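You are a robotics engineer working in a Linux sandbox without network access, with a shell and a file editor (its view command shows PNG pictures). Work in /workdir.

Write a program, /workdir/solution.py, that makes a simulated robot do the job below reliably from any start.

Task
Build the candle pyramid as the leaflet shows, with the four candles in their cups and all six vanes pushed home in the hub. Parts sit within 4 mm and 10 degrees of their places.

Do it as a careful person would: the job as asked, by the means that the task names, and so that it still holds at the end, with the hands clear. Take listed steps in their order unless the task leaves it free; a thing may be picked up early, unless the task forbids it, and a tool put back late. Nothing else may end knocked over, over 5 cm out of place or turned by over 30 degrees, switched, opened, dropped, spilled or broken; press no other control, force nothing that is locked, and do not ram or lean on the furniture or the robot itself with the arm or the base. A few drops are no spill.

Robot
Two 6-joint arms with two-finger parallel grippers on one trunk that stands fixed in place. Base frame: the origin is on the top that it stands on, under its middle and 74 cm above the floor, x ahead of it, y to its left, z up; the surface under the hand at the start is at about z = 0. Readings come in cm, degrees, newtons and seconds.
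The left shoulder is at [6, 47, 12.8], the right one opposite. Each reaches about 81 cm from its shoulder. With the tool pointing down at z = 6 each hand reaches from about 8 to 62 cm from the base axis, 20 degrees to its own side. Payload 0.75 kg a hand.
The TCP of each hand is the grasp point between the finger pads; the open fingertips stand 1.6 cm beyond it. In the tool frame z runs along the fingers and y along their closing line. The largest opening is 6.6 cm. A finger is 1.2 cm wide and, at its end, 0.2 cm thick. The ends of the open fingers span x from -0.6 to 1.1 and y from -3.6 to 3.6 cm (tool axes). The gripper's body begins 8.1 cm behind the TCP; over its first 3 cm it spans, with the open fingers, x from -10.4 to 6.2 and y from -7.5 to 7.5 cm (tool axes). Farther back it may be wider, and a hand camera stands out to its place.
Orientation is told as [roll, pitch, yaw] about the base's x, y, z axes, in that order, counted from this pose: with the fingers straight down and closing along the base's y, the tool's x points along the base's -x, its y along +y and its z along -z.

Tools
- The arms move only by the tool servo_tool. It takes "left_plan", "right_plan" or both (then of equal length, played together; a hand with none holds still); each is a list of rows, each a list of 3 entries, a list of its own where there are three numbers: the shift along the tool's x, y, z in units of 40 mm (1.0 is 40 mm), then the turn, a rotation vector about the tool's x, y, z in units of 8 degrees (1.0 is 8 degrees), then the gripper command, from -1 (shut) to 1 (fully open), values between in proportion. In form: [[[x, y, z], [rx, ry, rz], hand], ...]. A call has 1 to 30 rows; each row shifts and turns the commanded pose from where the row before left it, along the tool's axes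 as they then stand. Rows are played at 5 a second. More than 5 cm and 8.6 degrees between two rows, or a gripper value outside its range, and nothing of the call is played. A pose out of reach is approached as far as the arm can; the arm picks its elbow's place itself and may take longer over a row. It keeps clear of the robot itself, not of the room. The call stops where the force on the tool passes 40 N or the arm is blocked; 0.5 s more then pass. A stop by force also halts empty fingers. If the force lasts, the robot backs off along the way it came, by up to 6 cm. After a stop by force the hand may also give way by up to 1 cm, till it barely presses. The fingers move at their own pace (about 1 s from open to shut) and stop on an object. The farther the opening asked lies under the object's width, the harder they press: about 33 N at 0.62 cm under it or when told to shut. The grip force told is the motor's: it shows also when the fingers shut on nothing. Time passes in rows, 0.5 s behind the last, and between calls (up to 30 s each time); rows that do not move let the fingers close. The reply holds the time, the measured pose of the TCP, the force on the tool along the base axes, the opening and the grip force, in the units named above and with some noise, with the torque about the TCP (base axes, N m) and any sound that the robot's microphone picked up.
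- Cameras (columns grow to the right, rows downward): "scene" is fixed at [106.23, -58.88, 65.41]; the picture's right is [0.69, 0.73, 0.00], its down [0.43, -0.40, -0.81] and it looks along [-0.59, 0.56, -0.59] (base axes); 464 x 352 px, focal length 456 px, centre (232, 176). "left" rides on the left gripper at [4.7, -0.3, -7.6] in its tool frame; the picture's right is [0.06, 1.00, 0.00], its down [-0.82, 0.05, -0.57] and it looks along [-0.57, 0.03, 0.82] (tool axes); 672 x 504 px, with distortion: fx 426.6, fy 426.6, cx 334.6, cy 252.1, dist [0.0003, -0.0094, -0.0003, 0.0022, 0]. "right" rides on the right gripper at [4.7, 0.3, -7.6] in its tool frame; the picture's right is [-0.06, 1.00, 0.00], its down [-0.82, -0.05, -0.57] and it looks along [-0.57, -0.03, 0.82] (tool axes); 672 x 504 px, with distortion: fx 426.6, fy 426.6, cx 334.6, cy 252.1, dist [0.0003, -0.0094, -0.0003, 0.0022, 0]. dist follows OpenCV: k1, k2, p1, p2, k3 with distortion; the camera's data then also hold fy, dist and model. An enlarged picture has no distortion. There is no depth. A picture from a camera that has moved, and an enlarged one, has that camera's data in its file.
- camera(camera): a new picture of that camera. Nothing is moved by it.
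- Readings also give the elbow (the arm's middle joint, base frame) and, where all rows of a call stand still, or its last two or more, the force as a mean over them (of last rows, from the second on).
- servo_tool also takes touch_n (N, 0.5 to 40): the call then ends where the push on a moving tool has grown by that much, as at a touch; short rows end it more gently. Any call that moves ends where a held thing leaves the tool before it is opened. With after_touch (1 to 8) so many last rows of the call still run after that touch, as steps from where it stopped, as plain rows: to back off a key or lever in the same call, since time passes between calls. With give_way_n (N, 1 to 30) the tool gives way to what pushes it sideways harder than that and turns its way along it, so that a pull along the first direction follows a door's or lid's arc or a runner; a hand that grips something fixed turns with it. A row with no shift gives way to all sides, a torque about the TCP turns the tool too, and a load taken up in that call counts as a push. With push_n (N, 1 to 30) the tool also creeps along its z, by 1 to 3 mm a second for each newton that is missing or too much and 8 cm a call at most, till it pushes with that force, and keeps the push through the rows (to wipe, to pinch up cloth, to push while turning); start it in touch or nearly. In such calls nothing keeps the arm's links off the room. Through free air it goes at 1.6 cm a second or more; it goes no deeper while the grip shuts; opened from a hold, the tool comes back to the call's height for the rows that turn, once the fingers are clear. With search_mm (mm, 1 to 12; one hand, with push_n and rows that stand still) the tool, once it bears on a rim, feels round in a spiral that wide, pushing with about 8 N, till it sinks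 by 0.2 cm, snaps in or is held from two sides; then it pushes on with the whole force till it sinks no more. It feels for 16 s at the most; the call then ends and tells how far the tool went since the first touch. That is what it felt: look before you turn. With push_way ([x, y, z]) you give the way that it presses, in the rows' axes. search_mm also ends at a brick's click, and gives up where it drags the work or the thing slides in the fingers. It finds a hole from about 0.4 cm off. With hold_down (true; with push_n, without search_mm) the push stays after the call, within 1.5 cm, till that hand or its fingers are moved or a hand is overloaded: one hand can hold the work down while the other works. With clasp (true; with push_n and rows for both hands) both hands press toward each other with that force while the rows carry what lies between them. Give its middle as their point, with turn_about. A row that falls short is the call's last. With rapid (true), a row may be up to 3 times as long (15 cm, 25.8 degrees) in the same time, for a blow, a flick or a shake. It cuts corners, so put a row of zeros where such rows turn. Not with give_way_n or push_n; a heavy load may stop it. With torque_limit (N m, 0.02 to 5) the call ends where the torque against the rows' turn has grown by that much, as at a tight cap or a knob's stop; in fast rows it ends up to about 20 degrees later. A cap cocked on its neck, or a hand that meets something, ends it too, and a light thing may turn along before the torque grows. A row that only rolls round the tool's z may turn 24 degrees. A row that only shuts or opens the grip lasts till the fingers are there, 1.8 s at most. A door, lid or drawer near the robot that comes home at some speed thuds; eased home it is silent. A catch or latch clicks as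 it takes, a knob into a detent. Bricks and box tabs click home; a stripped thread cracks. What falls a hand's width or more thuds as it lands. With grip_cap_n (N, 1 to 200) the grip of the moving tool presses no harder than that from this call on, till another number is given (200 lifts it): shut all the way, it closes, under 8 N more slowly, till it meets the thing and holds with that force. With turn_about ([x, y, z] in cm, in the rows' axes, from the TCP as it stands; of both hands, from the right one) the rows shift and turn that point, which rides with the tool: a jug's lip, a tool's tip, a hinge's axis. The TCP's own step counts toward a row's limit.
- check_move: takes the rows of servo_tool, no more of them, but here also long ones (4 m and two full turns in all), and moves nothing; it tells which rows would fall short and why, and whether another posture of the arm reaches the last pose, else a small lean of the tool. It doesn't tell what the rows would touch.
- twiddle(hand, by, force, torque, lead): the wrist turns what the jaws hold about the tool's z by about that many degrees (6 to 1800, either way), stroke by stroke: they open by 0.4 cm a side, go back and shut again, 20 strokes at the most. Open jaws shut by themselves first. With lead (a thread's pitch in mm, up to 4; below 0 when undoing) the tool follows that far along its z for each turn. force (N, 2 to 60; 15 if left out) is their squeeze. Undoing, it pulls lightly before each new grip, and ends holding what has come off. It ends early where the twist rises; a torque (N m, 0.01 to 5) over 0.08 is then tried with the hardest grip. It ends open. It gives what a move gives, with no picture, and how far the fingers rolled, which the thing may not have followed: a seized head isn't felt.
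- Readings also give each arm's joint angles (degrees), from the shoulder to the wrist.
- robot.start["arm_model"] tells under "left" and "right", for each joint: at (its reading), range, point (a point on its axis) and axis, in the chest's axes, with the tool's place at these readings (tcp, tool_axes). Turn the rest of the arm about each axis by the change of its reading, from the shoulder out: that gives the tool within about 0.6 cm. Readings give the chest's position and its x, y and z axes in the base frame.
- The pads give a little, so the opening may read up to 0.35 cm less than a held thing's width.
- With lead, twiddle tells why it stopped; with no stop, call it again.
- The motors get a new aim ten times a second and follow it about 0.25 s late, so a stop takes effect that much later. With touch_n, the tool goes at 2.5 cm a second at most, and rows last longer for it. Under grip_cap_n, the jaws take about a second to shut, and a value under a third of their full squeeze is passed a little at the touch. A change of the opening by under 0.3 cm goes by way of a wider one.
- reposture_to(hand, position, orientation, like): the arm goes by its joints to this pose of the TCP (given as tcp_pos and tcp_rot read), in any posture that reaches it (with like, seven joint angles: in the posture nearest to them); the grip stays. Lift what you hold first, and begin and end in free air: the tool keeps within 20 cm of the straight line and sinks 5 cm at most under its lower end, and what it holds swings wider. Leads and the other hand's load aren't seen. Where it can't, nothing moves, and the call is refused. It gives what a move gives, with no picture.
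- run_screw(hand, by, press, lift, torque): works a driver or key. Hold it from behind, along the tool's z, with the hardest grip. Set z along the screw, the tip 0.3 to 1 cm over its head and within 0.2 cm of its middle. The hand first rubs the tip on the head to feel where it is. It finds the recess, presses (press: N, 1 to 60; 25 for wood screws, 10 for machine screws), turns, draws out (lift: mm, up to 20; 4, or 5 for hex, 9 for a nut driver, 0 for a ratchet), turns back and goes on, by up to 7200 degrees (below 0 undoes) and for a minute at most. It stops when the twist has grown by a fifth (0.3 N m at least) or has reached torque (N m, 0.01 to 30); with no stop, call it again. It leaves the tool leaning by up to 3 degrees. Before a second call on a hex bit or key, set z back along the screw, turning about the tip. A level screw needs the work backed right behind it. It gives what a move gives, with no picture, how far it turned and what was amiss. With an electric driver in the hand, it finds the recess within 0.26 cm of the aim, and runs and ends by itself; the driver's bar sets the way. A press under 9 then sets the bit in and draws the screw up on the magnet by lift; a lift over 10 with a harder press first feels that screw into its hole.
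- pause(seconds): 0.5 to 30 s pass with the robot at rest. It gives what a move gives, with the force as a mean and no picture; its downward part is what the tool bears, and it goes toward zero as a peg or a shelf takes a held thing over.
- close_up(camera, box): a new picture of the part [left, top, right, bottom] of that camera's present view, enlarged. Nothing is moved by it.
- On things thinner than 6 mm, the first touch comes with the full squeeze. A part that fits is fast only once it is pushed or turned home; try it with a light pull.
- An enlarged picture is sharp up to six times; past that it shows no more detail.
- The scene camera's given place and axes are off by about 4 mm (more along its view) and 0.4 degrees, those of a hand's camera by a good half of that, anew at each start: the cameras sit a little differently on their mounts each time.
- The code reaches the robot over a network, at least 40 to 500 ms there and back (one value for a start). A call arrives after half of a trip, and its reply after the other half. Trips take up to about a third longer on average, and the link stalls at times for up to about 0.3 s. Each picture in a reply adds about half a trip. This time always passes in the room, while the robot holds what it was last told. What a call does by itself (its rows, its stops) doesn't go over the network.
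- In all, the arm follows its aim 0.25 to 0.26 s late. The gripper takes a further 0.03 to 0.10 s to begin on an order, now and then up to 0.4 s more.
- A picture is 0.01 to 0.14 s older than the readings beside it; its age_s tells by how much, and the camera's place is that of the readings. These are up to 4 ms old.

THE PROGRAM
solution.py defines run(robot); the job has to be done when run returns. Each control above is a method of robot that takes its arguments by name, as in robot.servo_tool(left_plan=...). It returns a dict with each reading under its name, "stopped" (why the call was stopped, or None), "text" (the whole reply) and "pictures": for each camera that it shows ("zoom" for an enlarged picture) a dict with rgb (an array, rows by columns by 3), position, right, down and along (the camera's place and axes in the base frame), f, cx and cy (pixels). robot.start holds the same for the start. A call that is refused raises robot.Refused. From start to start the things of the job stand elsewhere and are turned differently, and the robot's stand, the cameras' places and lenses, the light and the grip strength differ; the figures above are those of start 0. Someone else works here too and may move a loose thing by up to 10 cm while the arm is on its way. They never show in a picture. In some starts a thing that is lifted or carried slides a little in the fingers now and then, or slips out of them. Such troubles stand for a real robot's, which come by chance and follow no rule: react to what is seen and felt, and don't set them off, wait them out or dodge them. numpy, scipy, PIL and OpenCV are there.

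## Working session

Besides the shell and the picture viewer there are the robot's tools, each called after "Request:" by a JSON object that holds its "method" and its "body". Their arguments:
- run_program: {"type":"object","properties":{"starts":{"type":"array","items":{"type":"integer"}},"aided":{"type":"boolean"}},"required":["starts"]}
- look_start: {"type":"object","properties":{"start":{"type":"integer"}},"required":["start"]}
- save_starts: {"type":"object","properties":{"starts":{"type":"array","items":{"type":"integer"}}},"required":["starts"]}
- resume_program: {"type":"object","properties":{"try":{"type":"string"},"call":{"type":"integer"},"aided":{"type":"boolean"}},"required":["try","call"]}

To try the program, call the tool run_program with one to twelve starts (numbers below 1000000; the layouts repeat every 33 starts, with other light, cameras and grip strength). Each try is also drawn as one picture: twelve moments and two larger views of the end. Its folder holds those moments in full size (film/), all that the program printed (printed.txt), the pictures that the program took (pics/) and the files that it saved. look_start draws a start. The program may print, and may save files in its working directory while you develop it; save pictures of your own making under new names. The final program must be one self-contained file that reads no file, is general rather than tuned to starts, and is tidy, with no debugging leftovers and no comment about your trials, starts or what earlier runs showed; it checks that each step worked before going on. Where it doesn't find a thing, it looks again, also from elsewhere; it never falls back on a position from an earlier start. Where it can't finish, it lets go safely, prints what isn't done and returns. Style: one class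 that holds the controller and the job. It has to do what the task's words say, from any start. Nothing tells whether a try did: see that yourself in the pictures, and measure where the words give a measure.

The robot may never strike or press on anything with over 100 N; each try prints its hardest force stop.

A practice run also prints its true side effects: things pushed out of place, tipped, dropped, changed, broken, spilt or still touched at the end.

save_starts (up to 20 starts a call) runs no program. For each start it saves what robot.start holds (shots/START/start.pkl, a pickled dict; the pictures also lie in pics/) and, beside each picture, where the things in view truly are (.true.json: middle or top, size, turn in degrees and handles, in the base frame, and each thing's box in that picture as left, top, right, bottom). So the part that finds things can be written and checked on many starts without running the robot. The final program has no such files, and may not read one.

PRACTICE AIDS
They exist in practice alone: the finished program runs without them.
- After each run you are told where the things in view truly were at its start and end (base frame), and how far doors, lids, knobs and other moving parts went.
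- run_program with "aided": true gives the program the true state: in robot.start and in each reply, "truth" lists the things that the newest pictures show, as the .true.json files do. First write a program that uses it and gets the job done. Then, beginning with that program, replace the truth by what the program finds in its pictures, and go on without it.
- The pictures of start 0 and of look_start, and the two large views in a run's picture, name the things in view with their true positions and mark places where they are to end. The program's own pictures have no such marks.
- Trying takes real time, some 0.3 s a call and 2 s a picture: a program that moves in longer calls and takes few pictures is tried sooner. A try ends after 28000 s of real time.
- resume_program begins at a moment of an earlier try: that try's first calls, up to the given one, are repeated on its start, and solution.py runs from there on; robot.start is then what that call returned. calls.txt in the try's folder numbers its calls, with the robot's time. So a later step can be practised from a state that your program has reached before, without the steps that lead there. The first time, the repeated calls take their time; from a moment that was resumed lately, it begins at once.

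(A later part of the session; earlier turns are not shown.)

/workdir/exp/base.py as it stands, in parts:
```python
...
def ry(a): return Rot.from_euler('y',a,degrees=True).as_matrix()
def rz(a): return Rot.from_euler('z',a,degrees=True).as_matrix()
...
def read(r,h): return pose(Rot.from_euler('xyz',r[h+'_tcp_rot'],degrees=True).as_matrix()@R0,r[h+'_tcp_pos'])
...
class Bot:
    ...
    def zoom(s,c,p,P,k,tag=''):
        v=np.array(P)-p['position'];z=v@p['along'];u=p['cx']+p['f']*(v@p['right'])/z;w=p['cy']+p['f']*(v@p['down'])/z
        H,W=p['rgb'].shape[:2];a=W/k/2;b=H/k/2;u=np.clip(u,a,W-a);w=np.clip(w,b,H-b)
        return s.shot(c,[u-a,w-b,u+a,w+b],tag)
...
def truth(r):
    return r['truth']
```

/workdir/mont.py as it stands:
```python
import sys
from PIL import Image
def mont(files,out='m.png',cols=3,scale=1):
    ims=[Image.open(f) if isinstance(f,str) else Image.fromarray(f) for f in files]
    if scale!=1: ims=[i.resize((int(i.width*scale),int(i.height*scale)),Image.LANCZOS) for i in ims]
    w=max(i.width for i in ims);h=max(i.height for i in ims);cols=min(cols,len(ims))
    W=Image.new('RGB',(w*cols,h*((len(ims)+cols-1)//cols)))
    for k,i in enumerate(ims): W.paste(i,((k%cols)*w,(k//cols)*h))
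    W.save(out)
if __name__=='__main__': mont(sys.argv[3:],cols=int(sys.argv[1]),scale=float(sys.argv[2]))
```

View /workdir/m.png

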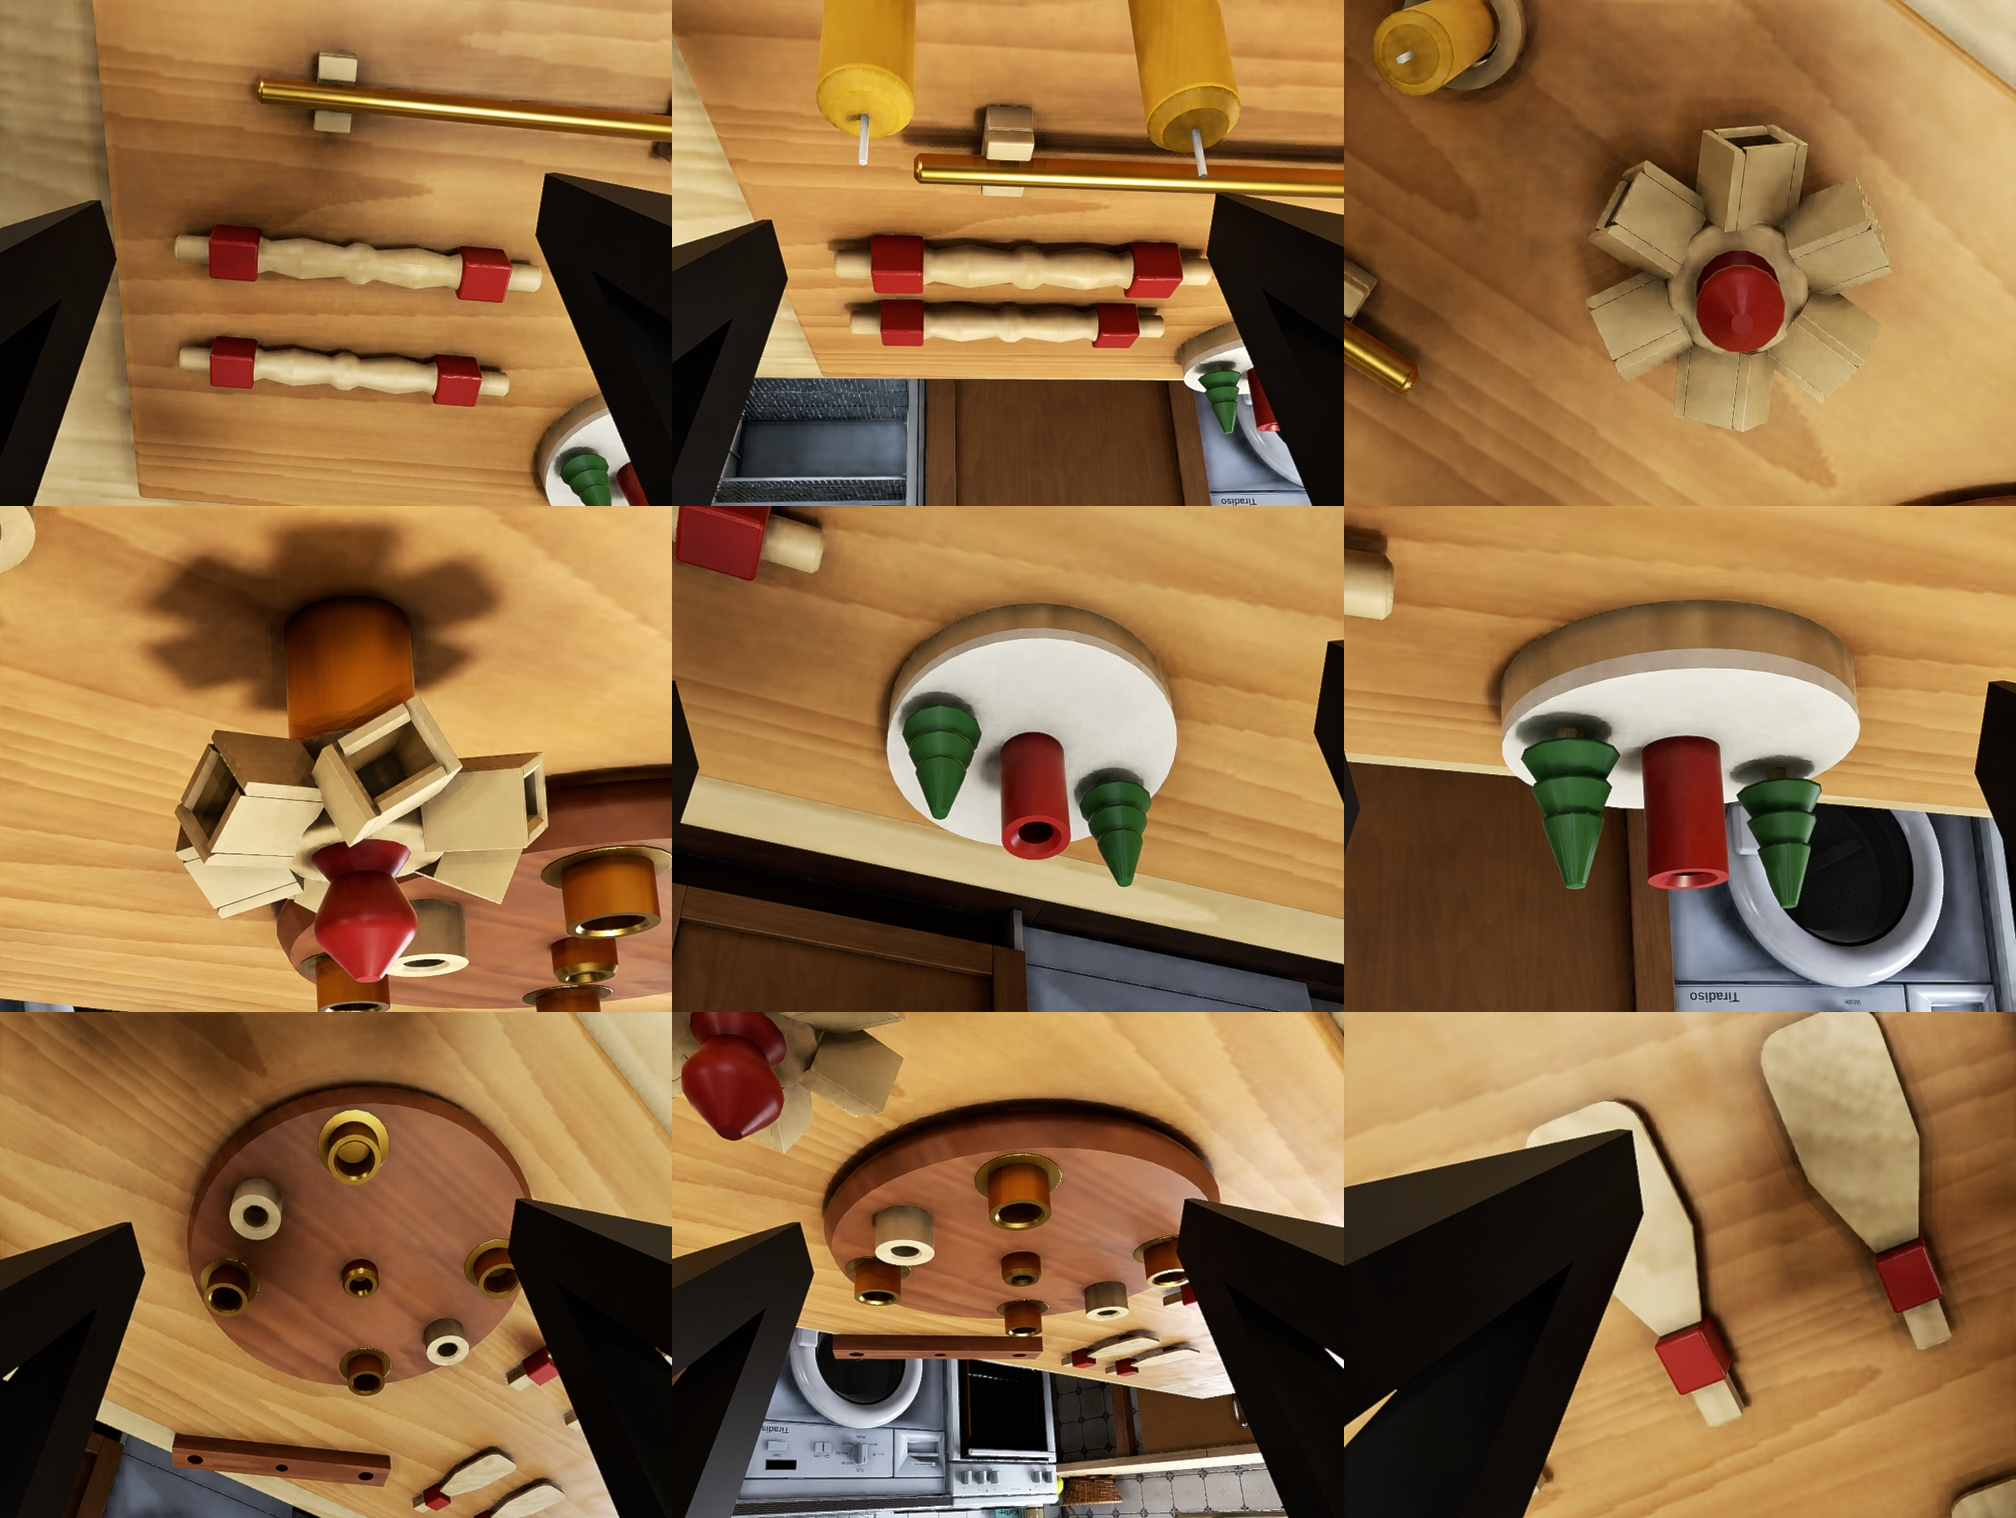

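```bash
cd /workdir
cat > src/a_geom.py <<'E'
"""Builds the candle pyramid of the leaflet with two soft arms and three cameras.

Lengths are in cm, angles in degrees unless a name says otherwise. A pose is a 4 x 4 matrix.
"""
from types import SimpleNamespace as Record

import cv2
import numpy as np

cv2.setNumThreads(1)
norm = np.linalg.norm
EX, EY, EZ = np.eye(3)


# ---------------------------------------------------------------- poses

def turn(axis, degrees):
    return cv2.Rodrigues(np.asarray(axis, float) * np.radians(degrees))[0]


def pose(rotation=None, place=(0, 0, 0)):
    T = np.eye(4)
    if rotation is not None:
        T[:3, :3] = rotation
    T[:3, 3] = place
    return T


def shift(x=0., y=0., z=0.):
    return pose(None, (x, y, z))


def spin(axis, degrees):
    return pose(turn(axis, degrees))


def inverse(T):
    return pose(T[:3, :3].T, -T[:3, :3].T @ T[:3, 3])


def carry(T, points):
    return np.asarray(points, float) @ T[:3, :3].T + T[:3, 3]


def rotation_vector(R):
    """In radians."""
    return cv2.Rodrigues(np.ascontiguousarray(R[:3, :3]))[0].ravel()


def nudge(twist):
    """The pose of a small shift (cm) and turn (radians)."""
    return pose(cv2.Rodrigues(np.asarray(twist[3:], float))[0], twist[:3])


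def unit(v):
    return v / np.maximum(norm(v, axis=-1, keepdims=True), 1e-12)


def cross(a, b):
    return a[..., [1, 2, 0]] * b[..., [2, 0, 1]] - a[..., [2, 0, 1]] * b[..., [1, 2, 0]]


def twists(T):
    """Maps a small shift and turn in T's own axes to a twist about the base's origin."""
    R = T[:3, :3]
    A = np.zeros((6, 6))
    A[:3, :3] = A[3:, 3:] = R
    A[:3, 3:] = cross(T[:3, 3], R.T).T
    return A


def angle_between(a, b):
    return float(np.degrees(np.arccos(np.clip(unit(a) @ unit(b), -1, 1))))


def heading(v):
    return float(np.degrees(np.arctan2(v[1], v[0])))


def wrap(degrees, period=360.):
    return (degrees + period / 2) % period - period / 2


def aim(azimuth, pitch, roll=0.):
    """Tool axes for fingers that point to this azimuth, this far below level; at roll 0 the camera is below."""
    return turn(EZ, azimuth) @ turn(EY, 90 + pitch) @ turn(EZ, roll)


# ---------------------------------------------------------------- solids

PALE, RED, BRASS, WAX, DARK, WHITE, GREEN, BLACK, BOARD = range(9)
UNSEEN = -1


def loft(rings, material, creases=True, caps=(True, True)):
    """A solid through a stack of counter-clockwise rings: its edges, faces and convex slices."""
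    rings = np.asarray(rings, float)
    count, sides = rings.shape[:2]
    following = np.roll(rings, -1, 1)
    walls = cross(following[1:] - rings[:-1], rings[1:] - following[:-1])
    areas = norm(walls, axis=2) / 2
    walls = unit(walls)
    ups = unit(cross(rings, following).sum(1))
    around = np.concatenate([np.tile(-ups[:1, None], (1, sides, 1)), walls, np.tile(ups[-1:, None], (1, sides, 1))])
    used = slice(0 if caps[0] else 1, count if caps[1] else count - 1)
    edges = np.concatenate([
        np.stack([rings, following, around[:-1], around[1:]], 2)[used].reshape(-1, 4, 3),
        np.stack([rings[:-1], rings[1:], np.roll(walls, 1, 1), walls], 2).transpose(1, 0, 2, 3).reshape(-1, 4, 3)])
    sharp = creases & ((edges[:, 2] * edges[:, 3]).sum(1) < 0.83)
    faces = [(np.stack([rings[:-1], following[:-1], following[1:], rings[1:]], 2).reshape(-1, 4, 3),
              walls.reshape(-1, 3), areas.ravel())]
    for end, sign in ((0, -1), (-1, 1)):
        if caps[end]:
            middle = np.tile(rings[end].mean(0), (sides, 1))
            faces.append((np.stack([rings[end], following[end], middle, middle], 1), np.tile(sign * ups[end], (sides, 1)),
                          norm(cross(rings[end] - middle, following[end] - middle), axis=1) / 2))
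    slices = []
    for k in range(count - 1):
        if (rings[k + 1].mean(0) - rings[k].mean(0)) @ ups[k] > 0.02:
            pick = np.linspace(0, sides, 12, endpoint=False).astype(int)
            normals = np.concatenate([walls[k, pick], [-ups[k], ups[k + 1]]])
            through = np.concatenate([rings[k, pick], [rings[k, 0], rings[k + 1, 0]]])
            corners = rings[k:k + 2].reshape(-1, 3)
            slices.append((normals, (normals * through).sum(1), corners.mean(0),
                           norm(corners - corners.mean(0), axis=1).max()))
    return Record(edges=edges, sharp=sharp, faces=[np.concatenate(f) for f in zip(*faces)], slices=slices,
                  material=material, corners=rings.reshape(-1, 3))


def lathe(profile, material, at=None, sides=24, **options):
    """A turned solid; the profile's (radius, height) pairs run up its outside and down into a bore."""
    angles = np.arange(sides) * 2 * np.pi / sides
    rings = np.array([np.stack([r * np.cos(angles), r * np.sin(angles), np.full(sides, z)], 1) for r, z in profile])
    return loft(rings if at is None else carry(at, rings), material, **options)


def rectangle(x0, x1, y0, y1, z):
    return [(x0, y0, z), (x1, y0, z), (x1, y1, z), (x0, y1, z)]


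def block(xs, ys, zs, material, at=None, bevel=0.):
    if bevel:
        (x0, x1), (y0, y1), b = xs, ys, bevel
        rings = [[(x0 + b + i, y0 + i, z), (x1 - b - i, y0 + i, z), (x1 - i, y0 + b + i, z), (x1 - i, y1 - b - i, z),
                  (x1 - b - i, y1 - i, z), (x0 + b + i, y1 - i, z), (x0 + i, y1 - b - i, z), (x0 + i, y0 + b + i, z)]
                 for z, i in ((zs[0], b), (zs[0] + b, 0), (zs[1] - b, 0), (zs[1], b))]
    else:
        rings = [rectangle(*xs, *ys, z) for z in zs]
    return loft(rings if at is None else carry(at, rings), material, creases=not bevel)


def bore(profile, at=None, sides=24):
    """The rims of a hole in a face, from its mouth inward."""
    (r, z), (_, depth) = profile[0], profile[-1]
    solid = lathe([(r + .05, z)] + profile + [(profile[-1][0], depth - .1)], UNSEEN, at, sides, caps=(False, False))
    rims = len(profile) * sides
    solid.edges, solid.sharp = solid.edges[:rims], np.ones(rims, bool)
    return solid


def shape(solids, dots=260):
    """Joins solids into a model: edges to fit, coloured dots on its skin, slices that hide things."""
    quads, normals, areas = (np.concatenate([s.faces[k] for s in solids]) for k in range(3))
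    materials = np.concatenate([np.full(len(s.faces[2]), s.material) for s in solids])
    share = areas * (materials != UNSEEN) * np.where(np.isin(materials, (RED, GREEN)), 3, 1)
    random = np.random.default_rng(0)
    pick = np.searchsorted(np.cumsum(share), (np.arange(dots) + .5) / dots * share.sum())
    a, b = random.uniform(.12, .88, (2, dots, 1))
    q = quads[pick]
    slices = [np.array(column) for column in zip(*[piece for s in solids for piece in s.slices])]
    corners = np.concatenate([s.corners for s in solids])
    middle = (corners.min(0) + corners.max(0)) / 2
    return Record(edges=np.concatenate([s.edges for s in solids]), sharp=np.concatenate([s.sharp for s in solids]),
                  edge_material=np.concatenate([np.full(len(s.edges), s.material) for s in solids]),
                  dots=(q[:, 0] * (1 - a) + q[:, 1] * a) * (1 - b * b) + (q[:, 3] * (1 - a) + q[:, 2] * a) * b * b,
                  dot_normals=normals[pick], dot_material=materials[pick], corners=corners,
                  planes=slices[0], levels=slices[1], centres=slices[2], radii=slices[3],
                  middle=middle, radius=norm(corners - middle, axis=1).max())
E
cat > src/b_view.py <<'E'


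# ---------------------------------------------------------------- pictures

def project(view, points):
    """Pixels and depths of points given in the camera's axes."""
    depth = np.maximum(points[..., 2], .5)
    x, y = points[..., 0] / depth, points[..., 1] / depth
    if view.dist is not None:
        k1, k2, p1, p2, k3 = view.dist
        r2 = np.minimum(x * x + y * y, 1.5)
        radial = 1 + r2 * (k1 + r2 * (k2 + r2 * k3))
        x, y = (x * radial + 2 * p1 * x * y + p2 * (r2 + 2 * x * x), y * radial + p1 * (r2 + 2 * y * y) + 2 * p2 * x * y)
    return np.stack([view.cx + view.f * x, view.cy + view.fy * y], -1)


def make_view(picture):
    axes = np.array([picture['right'], picture['down'], picture['along']], float).T
    u, _, vt = np.linalg.svd(axes)
    rgb = np.ascontiguousarray(picture['rgb'][..., :3])
    return Record(rgb=rgb, size=np.array(rgb.shape[1::-1]), f=picture['f'], fy=picture.get('fy', picture['f']),
                  cx=picture['cx'], cy=picture['cy'], dist=picture.get('dist'), told=pose(u @ vt, picture['position']))


def inside(view, pixels, margin=0.):
    return ((pixels >= margin) & (pixels <= view.size - 1 - margin)).all(-1)


def gather_slices(placed):
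    """The convex slices of (model, pose) pairs, in the axes in which the poses are given."""
    planes = [m.planes @ T[:3, :3].T for m, T in placed]
    return Record(planes=np.concatenate(planes),
                  levels=np.concatenate([m.levels + p @ T[:3, 3] for (m, T), p in zip(placed, planes)]),
                  centres=np.concatenate([carry(T, m.centres) for m, T in placed]),
                  radii=np.concatenate([m.radii for m, _ in placed]))


def hidden(points, slices):
    """Which points a camera at the origin cannot see for the slices."""
    reach = norm(points, axis=1)
    rays = points / reach[:, None]
    along = rays @ slices.centres.T
    near = ((slices.centres ** 2).sum(1) - along ** 2 < slices.radii ** 2) & (along - slices.radii < reach[:, None])
    ray, piece = np.nonzero(near)
    rate = (slices.planes[piece] @ rays[ray, :, None])[..., 0]
    meet = (slices.levels[piece] - .012) / np.where(np.abs(rate) < 1e-9, 1e-9, rate)
    enter = np.where(rate < 0, meet, 0).max(1, initial=0)
    leave = np.minimum(np.where(rate >= 0, meet, np.inf).min(1, initial=np.inf), reach[ray] - .03)
    out = np.zeros(len(points), bool)
    out[ray[enter < leave]] = True
    return out


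def edge_points(view, model, T, slices, most=220, spacing=3.):
    """Evenly spread points on the visible edges of a model whose pose in the camera's axes is T."""
    eye = inverse(T)[:3, 3]
    edges = model.edges
    sight = unit(eye - edges[:, 0])
    facing = (edges[:, 2:] * sight[:, None]).sum(2)
    outline = (facing[:, 0] > 0) != (facing[:, 1] > 0)
    index = np.nonzero(outline | (model.sharp & (facing.min(1) > .12)))[0]
    ends = carry(T, edges[index, :2])
    pixels = project(view, ends)
    seen = (ends[..., 2].min(1) > 1) & (pixels.max(1) > 0).all(1) & (pixels.min(1) < view.size).all(1)
    length = np.minimum(norm(pixels[:, 1] - pixels[:, 0], axis=1), view.size[0]) * seen
    total = np.cumsum(length)
    count = int(min(most, total[-1] / spacing)) if len(total) else 0
    if count < 1:
        return None
    marks = (np.arange(count) + .5) / count * total[-1]
    k = np.searchsorted(total, marks)
    part = ((total[k] - marks) / length[k])[:, None]
    points = ends[k, 0] * part + ends[k, 1] * (1 - part)
    keep = inside(view, project(view, points), 2)
    possible = keep.sum()
    if slices is not None:
        keep[keep] = ~hidden(points[keep], slices)
    if not keep.any():
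        return None
    k, points, part = k[keep], points[keep], part[keep]
    way = unit(pixels[k, 1] - pixels[k, 0])
    normals = np.stack([way[:, 1], -way[:, 0]], 1)
    edge = index[k]
    outward = project(view, points + .02 * (edges[edge, 2] + edges[edge, 3]) @ T[:3, :3].T) - project(view, points)
    normals *= np.where((outward * normals).sum(1) < 0, -1, 1)[:, None]
    return Record(local=carry(inverse(T), points), normals=normals, outline=outline[edge], edge=edge, part=part,
                  material=model.edge_material[edge], step=total[-1] / count, share=len(k) / max(possible, 1))


def pixel_rates(view, points):
    """How pixels move with a small shift and turn of their points, all in the camera's axes: n x 2 x 6."""
    x, y, z = points.T
    zero, x, y = np.zeros_like(z), x / z, y / z
    return view.f * np.stack([np.stack([1 / z, zero, -x / z, -x * y, 1 + x * x, -y], 1),
                              np.stack([zero, 1 / z, -y / z, -1 - y * y, x * y, x], 1)], 1)


def edge_profiles(view, pixels, normals, reach):
    """Colour contrast across each edge point, at every half pixel up to reach on both sides."""
    offsets = np.arange(-2 * reach - 2, 2 * reach + 3) / 2
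    along = np.stack([-normals[:, 1], normals[:, 0]], 1)
    spots = (pixels[:, None, None] + offsets[None, None, :, None] * normals[:, None, None]
             + np.array([-1.2, 0, 1.2])[None, :, None, None] * along[:, None, None]).astype(np.float32)
    colours = cv2.remap(view.tone, spots.reshape(-1, len(offsets), 2), None, cv2.INTER_LINEAR,
                        borderMode=cv2.BORDER_REPLICATE).reshape(len(pixels), 3, len(offsets), 3).mean(1)
    return offsets[1:-1], norm(colours[:, 2:] - colours[:, :-2], axis=2)


def edge_peaks(offsets, contrast):
    """Places and strengths of the contrast's peaks; strength 0 where there is none."""
    before, here, after = contrast[:, :-2], contrast[:, 1:-1], contrast[:, 2:]
    peak = (here > before) & (here >= after)
    places = offsets[1:-1] + .25 * (after - before) / np.where(peak, 2 * here - before - after, np.inf)
    return places, here * peak


def tone_of(rgb):
    """The picture in channels in which a change of hue counts for more than a shadow."""
    root = np.sqrt(cv2.GaussianBlur(rgb, (0, 0), .6).astype(np.float32) + 8)
    return cv2.transform(root, np.array([[.33, .33, .33], [1, -1, 0], [.4, .4, -.8]], np.float32))
E
cat > exp/pm.py <<'E'
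# parametric models for dimension fitting
from lib import *
P0=dict(
 foot=dict(R=8.5,zb=.2,zc=1.3,Rt=8.2,H=1.6,sx=6.3,sr=1.1,sh=3.,sm=.7,si=.53,sd=.15,cx=4.7,cy=4.7,cr=1.1,ch=3.,cm=.9,ci=.75,cd=.15,fr=1.5,fh=1.65,br=.85,bz=2.4,bt=.7,bh=2.6,bm=.58,bi=.43,bd=.15),
 turntable=dict(R=4.,H=1.3,w=1.05,tr=.9,th=4.8,tm=.65,ti=.45,td=.2,tx=2.65,z0=1.75,r0=1.15,z1=2.5,r0t=.72,r1=.92,z2=3.25,r1t=.56,r2=.68,z3=4.8,r2t=.14),
 post=dict(r=.5,c=.1,a0=1.3,a1=3.0,b0=10.9,b1=12.6,w=.8,bev=.07,r0=.5,zq=4.9,r1=.7,zr=6.1,r2=.52,zm=6.95,r3=.75),
 yoke=dict(l=7.8,w=1.2,h=1.2,hx=6.3,hm=.6,cm=.5),
 shaft=dict(r=.4,c=.1,L=17.),
 candle=dict(r=.7,h=5.,rt=.45,ht=5.2,c=.1),
 hub=dict(sr=.9,sh=2.2,zc=3.1,ro=2.8,ri=1.2,w=.75,t=.62,roll=35.,mw=.6,mt=.47,cr=1.25,ct=4.,f0=.8,z1=4.45,f1=.5,z2=5.1,f2=.8,z3=6.,f3=.17),
 vane=dict(tl=1.3,tw=.45,tt=.33,bl=1.4,w=.7,bev=.07,x1=4.3,w0=.55,W=1.5,L=7.7,c=.5,t=.15),
)
def build(k,p):
    g=Record(**p)
    if k=='foot':
        s=[lathe([(g.R,g.zb),(g.R,g.zc),(g.Rt,g.H)],DARK,sides=64),lathe([(g.br,g.H),(g.br,g.bz),(g.bt,g.bh),(g.bm,g.bh),(g.bi,g.bh-g.bd),(g.bi,g.H)],BRASS,caps=(True,False))]
        for x in(-1,1):
            s.append(lathe([(g.sr,g.H),(g.sr,g.sh-g.sd-.02),(g.sr,g.sh),(g.sm,g.sh),(g.si,g.sh-g.sd),(g.si,g.H)],PALE,shift(x*g.sx),caps=(True,False)))
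            for y in(-1,1):
                s.append(lathe([(g.cr,g.fh),(g.cr,g.ch-g.cd-.02),(g.cr,g.ch),(g.cm,g.ch),(g.ci,g.ch-g.cd),(g.ci,g.H)],BRASS,shift(x*g.cx,y*g.cy),caps=(True,False)))
                s.append(bore([(g.fr,g.fh)],shift(x*g.cx,y*g.cy)))
        for q in s[1:]: q.slices=q.slices[:1]
    if k=='turntable':
        s=[lathe([(g.R,0),(g.R,g.w)],PALE,sides=48),lathe([(g.R,g.w),(g.R,g.H)],WHITE,sides=48),lathe([(g.tr,g.H),(g.tr,g.th-g.td-.02),(g.tr,g.th),(g.tm,g.th),(g.ti,g.th-g.td),(g.ti,g.H)],RED,caps=(True,False))]
        s[-1].slices=s[-1].slices[:1]
        for x in(-1,1):
            for pr in([(g.r0,g.z0),(g.r0t,g.z1)],[(g.r1,g.z1),(g.r1t,g.z2)],[(g.r2,g.z2),(g.r2t,g.z3)]): s.append(lathe(pr,GREEN,shift(x*g.tx)))
    if k=='post':
        m=g.zm;pr=[(g.r0,g.a1),(g.r1,g.zq),(g.r2,g.zr),(g.r3,m),(g.r2,2*m-g.zr),(g.r1,2*m-g.zq),(g.r0,g.b0)]
        s=[lathe([(g.r-g.c,0),(g.r,g.c),(g.r,g.a0)],PALE,creases=False),lathe([(g.r,g.b1),(g.r,13.7-g.c),(g.r-g.c,13.7)],PALE,creases=False),lathe(pr,PALE,creases=False,caps=(False,False)),
           block((-g.w,g.w),(-g.w,g.w),(g.a0,g.a1),RED,bevel=g.bev),block((-g.w,g.w),(-g.w,g.w),(g.b0,g.b1),RED,bevel=g.bev)]
    if k=='yoke':
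        s=[block((-g.l,g.l),(-g.w,g.w),(0,g.h),DARK)]+[bore([(r,g.h)],shift(x)) for x,r in((-g.hx,g.hm),(0,g.cm),(g.hx,g.hm))]
    if k=='shaft': s=[lathe([(g.r-g.c,0),(g.r,g.c),(g.r,g.L-g.c),(g.r-g.c,g.L)],BRASS,creases=False)]
    if k=='candle': s=[lathe([(g.r-g.c,0),(g.r,g.c),(g.r,g.h),(g.rt,g.ht)],WAX,creases=False)]
    if k=='hub':
        s=[lathe([(g.sr,0),(g.sr,g.sh)],BRASS),lathe([(g.cr,g.sh),(g.cr,g.ct)],PALE),lathe([(g.f0,g.ct),(g.f1,g.z1),(g.f2,g.z2),(g.f3,g.z3)],RED,creases=False)]
        for i in range(6):
            A=spin(EZ,60*i)@shift(0,0,g.zc)@spin(EX,g.roll)
            s.append(block((g.ri,g.ro),(-g.w,g.w),(-g.t,g.t),PALE,A))
            B=A@spin(EY,90)
            m=loft(carry(B,[rectangle(-g.mt-.05,g.mt+.05,-g.mw-.05,g.mw+.05,g.ro),rectangle(-g.mt,g.mt,-g.mw,g.mw,g.ro),rectangle(-g.mt,g.mt,-g.mw,g.mw,g.ro-.1)]),UNSEEN,caps=(False,False))
            m.edges=m.edges[:4];m.sharp=np.ones(4,bool);s.append(m)
    if k=='vane':
        o=[(g.bl,-g.w0),(g.x1,-g.W),(g.L-g.c,-g.W),(g.L-.3*g.c,-g.W+.3*g.c),(g.L,-g.W+g.c)];o=o+[(x,-y) for x,y in o[::-1]]
        s=[block((-g.tl,0),(-g.tw,g.tw),(-g.tt,g.tt),PALE),block((0,g.bl),(-g.w,g.w),(-g.w,g.w),RED,bevel=g.bev),loft([[(x,y,z) for x,y in o] for z in(-g.t,g.t)],PALE)]
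    return shape(s)
KIND={'pyramid foot':'foot','tree turntable':'turntable','turned post':'post','pyramid yoke':'yoke','brass shaft':'shaft','small beeswax candle':'candle','vane hub':'hub','pyramid vane':'vane'}
def true_pose(t,boardyaw=0):
    k=KIND[t['name']];c=np.array(t['centre'],float);y=t['yaw']
    if k in('foot','turntable','yoke','candle','hub'): return pose(turn(EZ,y),c-[0,0,t['size'][2]/2])
    if k in('post','shaft'): return shift(*c)@spin(EZ,boardyaw)@spin(EX,-90)@shift(0,0,-t['size'][2]/2)
    return shift(*c)@spin(EZ,y+90)@shift(-3.2)
E
cat > exp/lib.py <<'E'
import glob,sys,pickle
sys.path.insert(0,'/workdir')
for f in sorted(glob.glob('/workdir/src/[a-c]_*.py')): exec(open(f).read())
from mont import mont
def draw(view,placed,scale=1,slices=None,color=(0,255,255)):
    im=cv2.resize(view.rgb,None,fx=scale,fy=scale,interpolation=cv2.INTER_CUBIC)
    sl=slices or gather_slices(placed)
    for m,T in placed:
        e=edge_points(view,m,T,sl,1500,4/scale)
        if e is None: continue
        for u,o in zip(project(view,carry(T,e.local)),e.outline):
            u=(u+.5)*scale-.5;im[min(int(round(u[1])),im.shape[0]-1),min(int(round(u[0])),im.shape[1]-1)]=color if o else (255,0,255)
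    return im
E
cat > exp/t1.py <<'E'
from pm import *
L=pickle.load(open('/workdir/runs/006_start0/log.pkl','rb'))
print(type(L[0]['truth']),L[0]['truth'][0])
M={k:build(k,p) for k,p in P0.items()}
ims=[]
for l in L[1:9]:
    v=make_view(l['pic']);C=inverse(v.told)
    ims.append(draw(v,[(M[KIND[t['name']]],C@true_pose(t)) for t in L[0]['truth']],1.4))
mont(ims,'/workdir/m.png',3)
E
cd exp; python3 t1.py
```

```text
<class 'list'> {'name': 'pyramid foot', 'centre': [48.0, -2.0, 2.9], 'size': [17.3, 17.3, 3.0], 'yaw': 90.0, 'tilt': 0, 'foot_top_z': [1.4, 4.4]}
```

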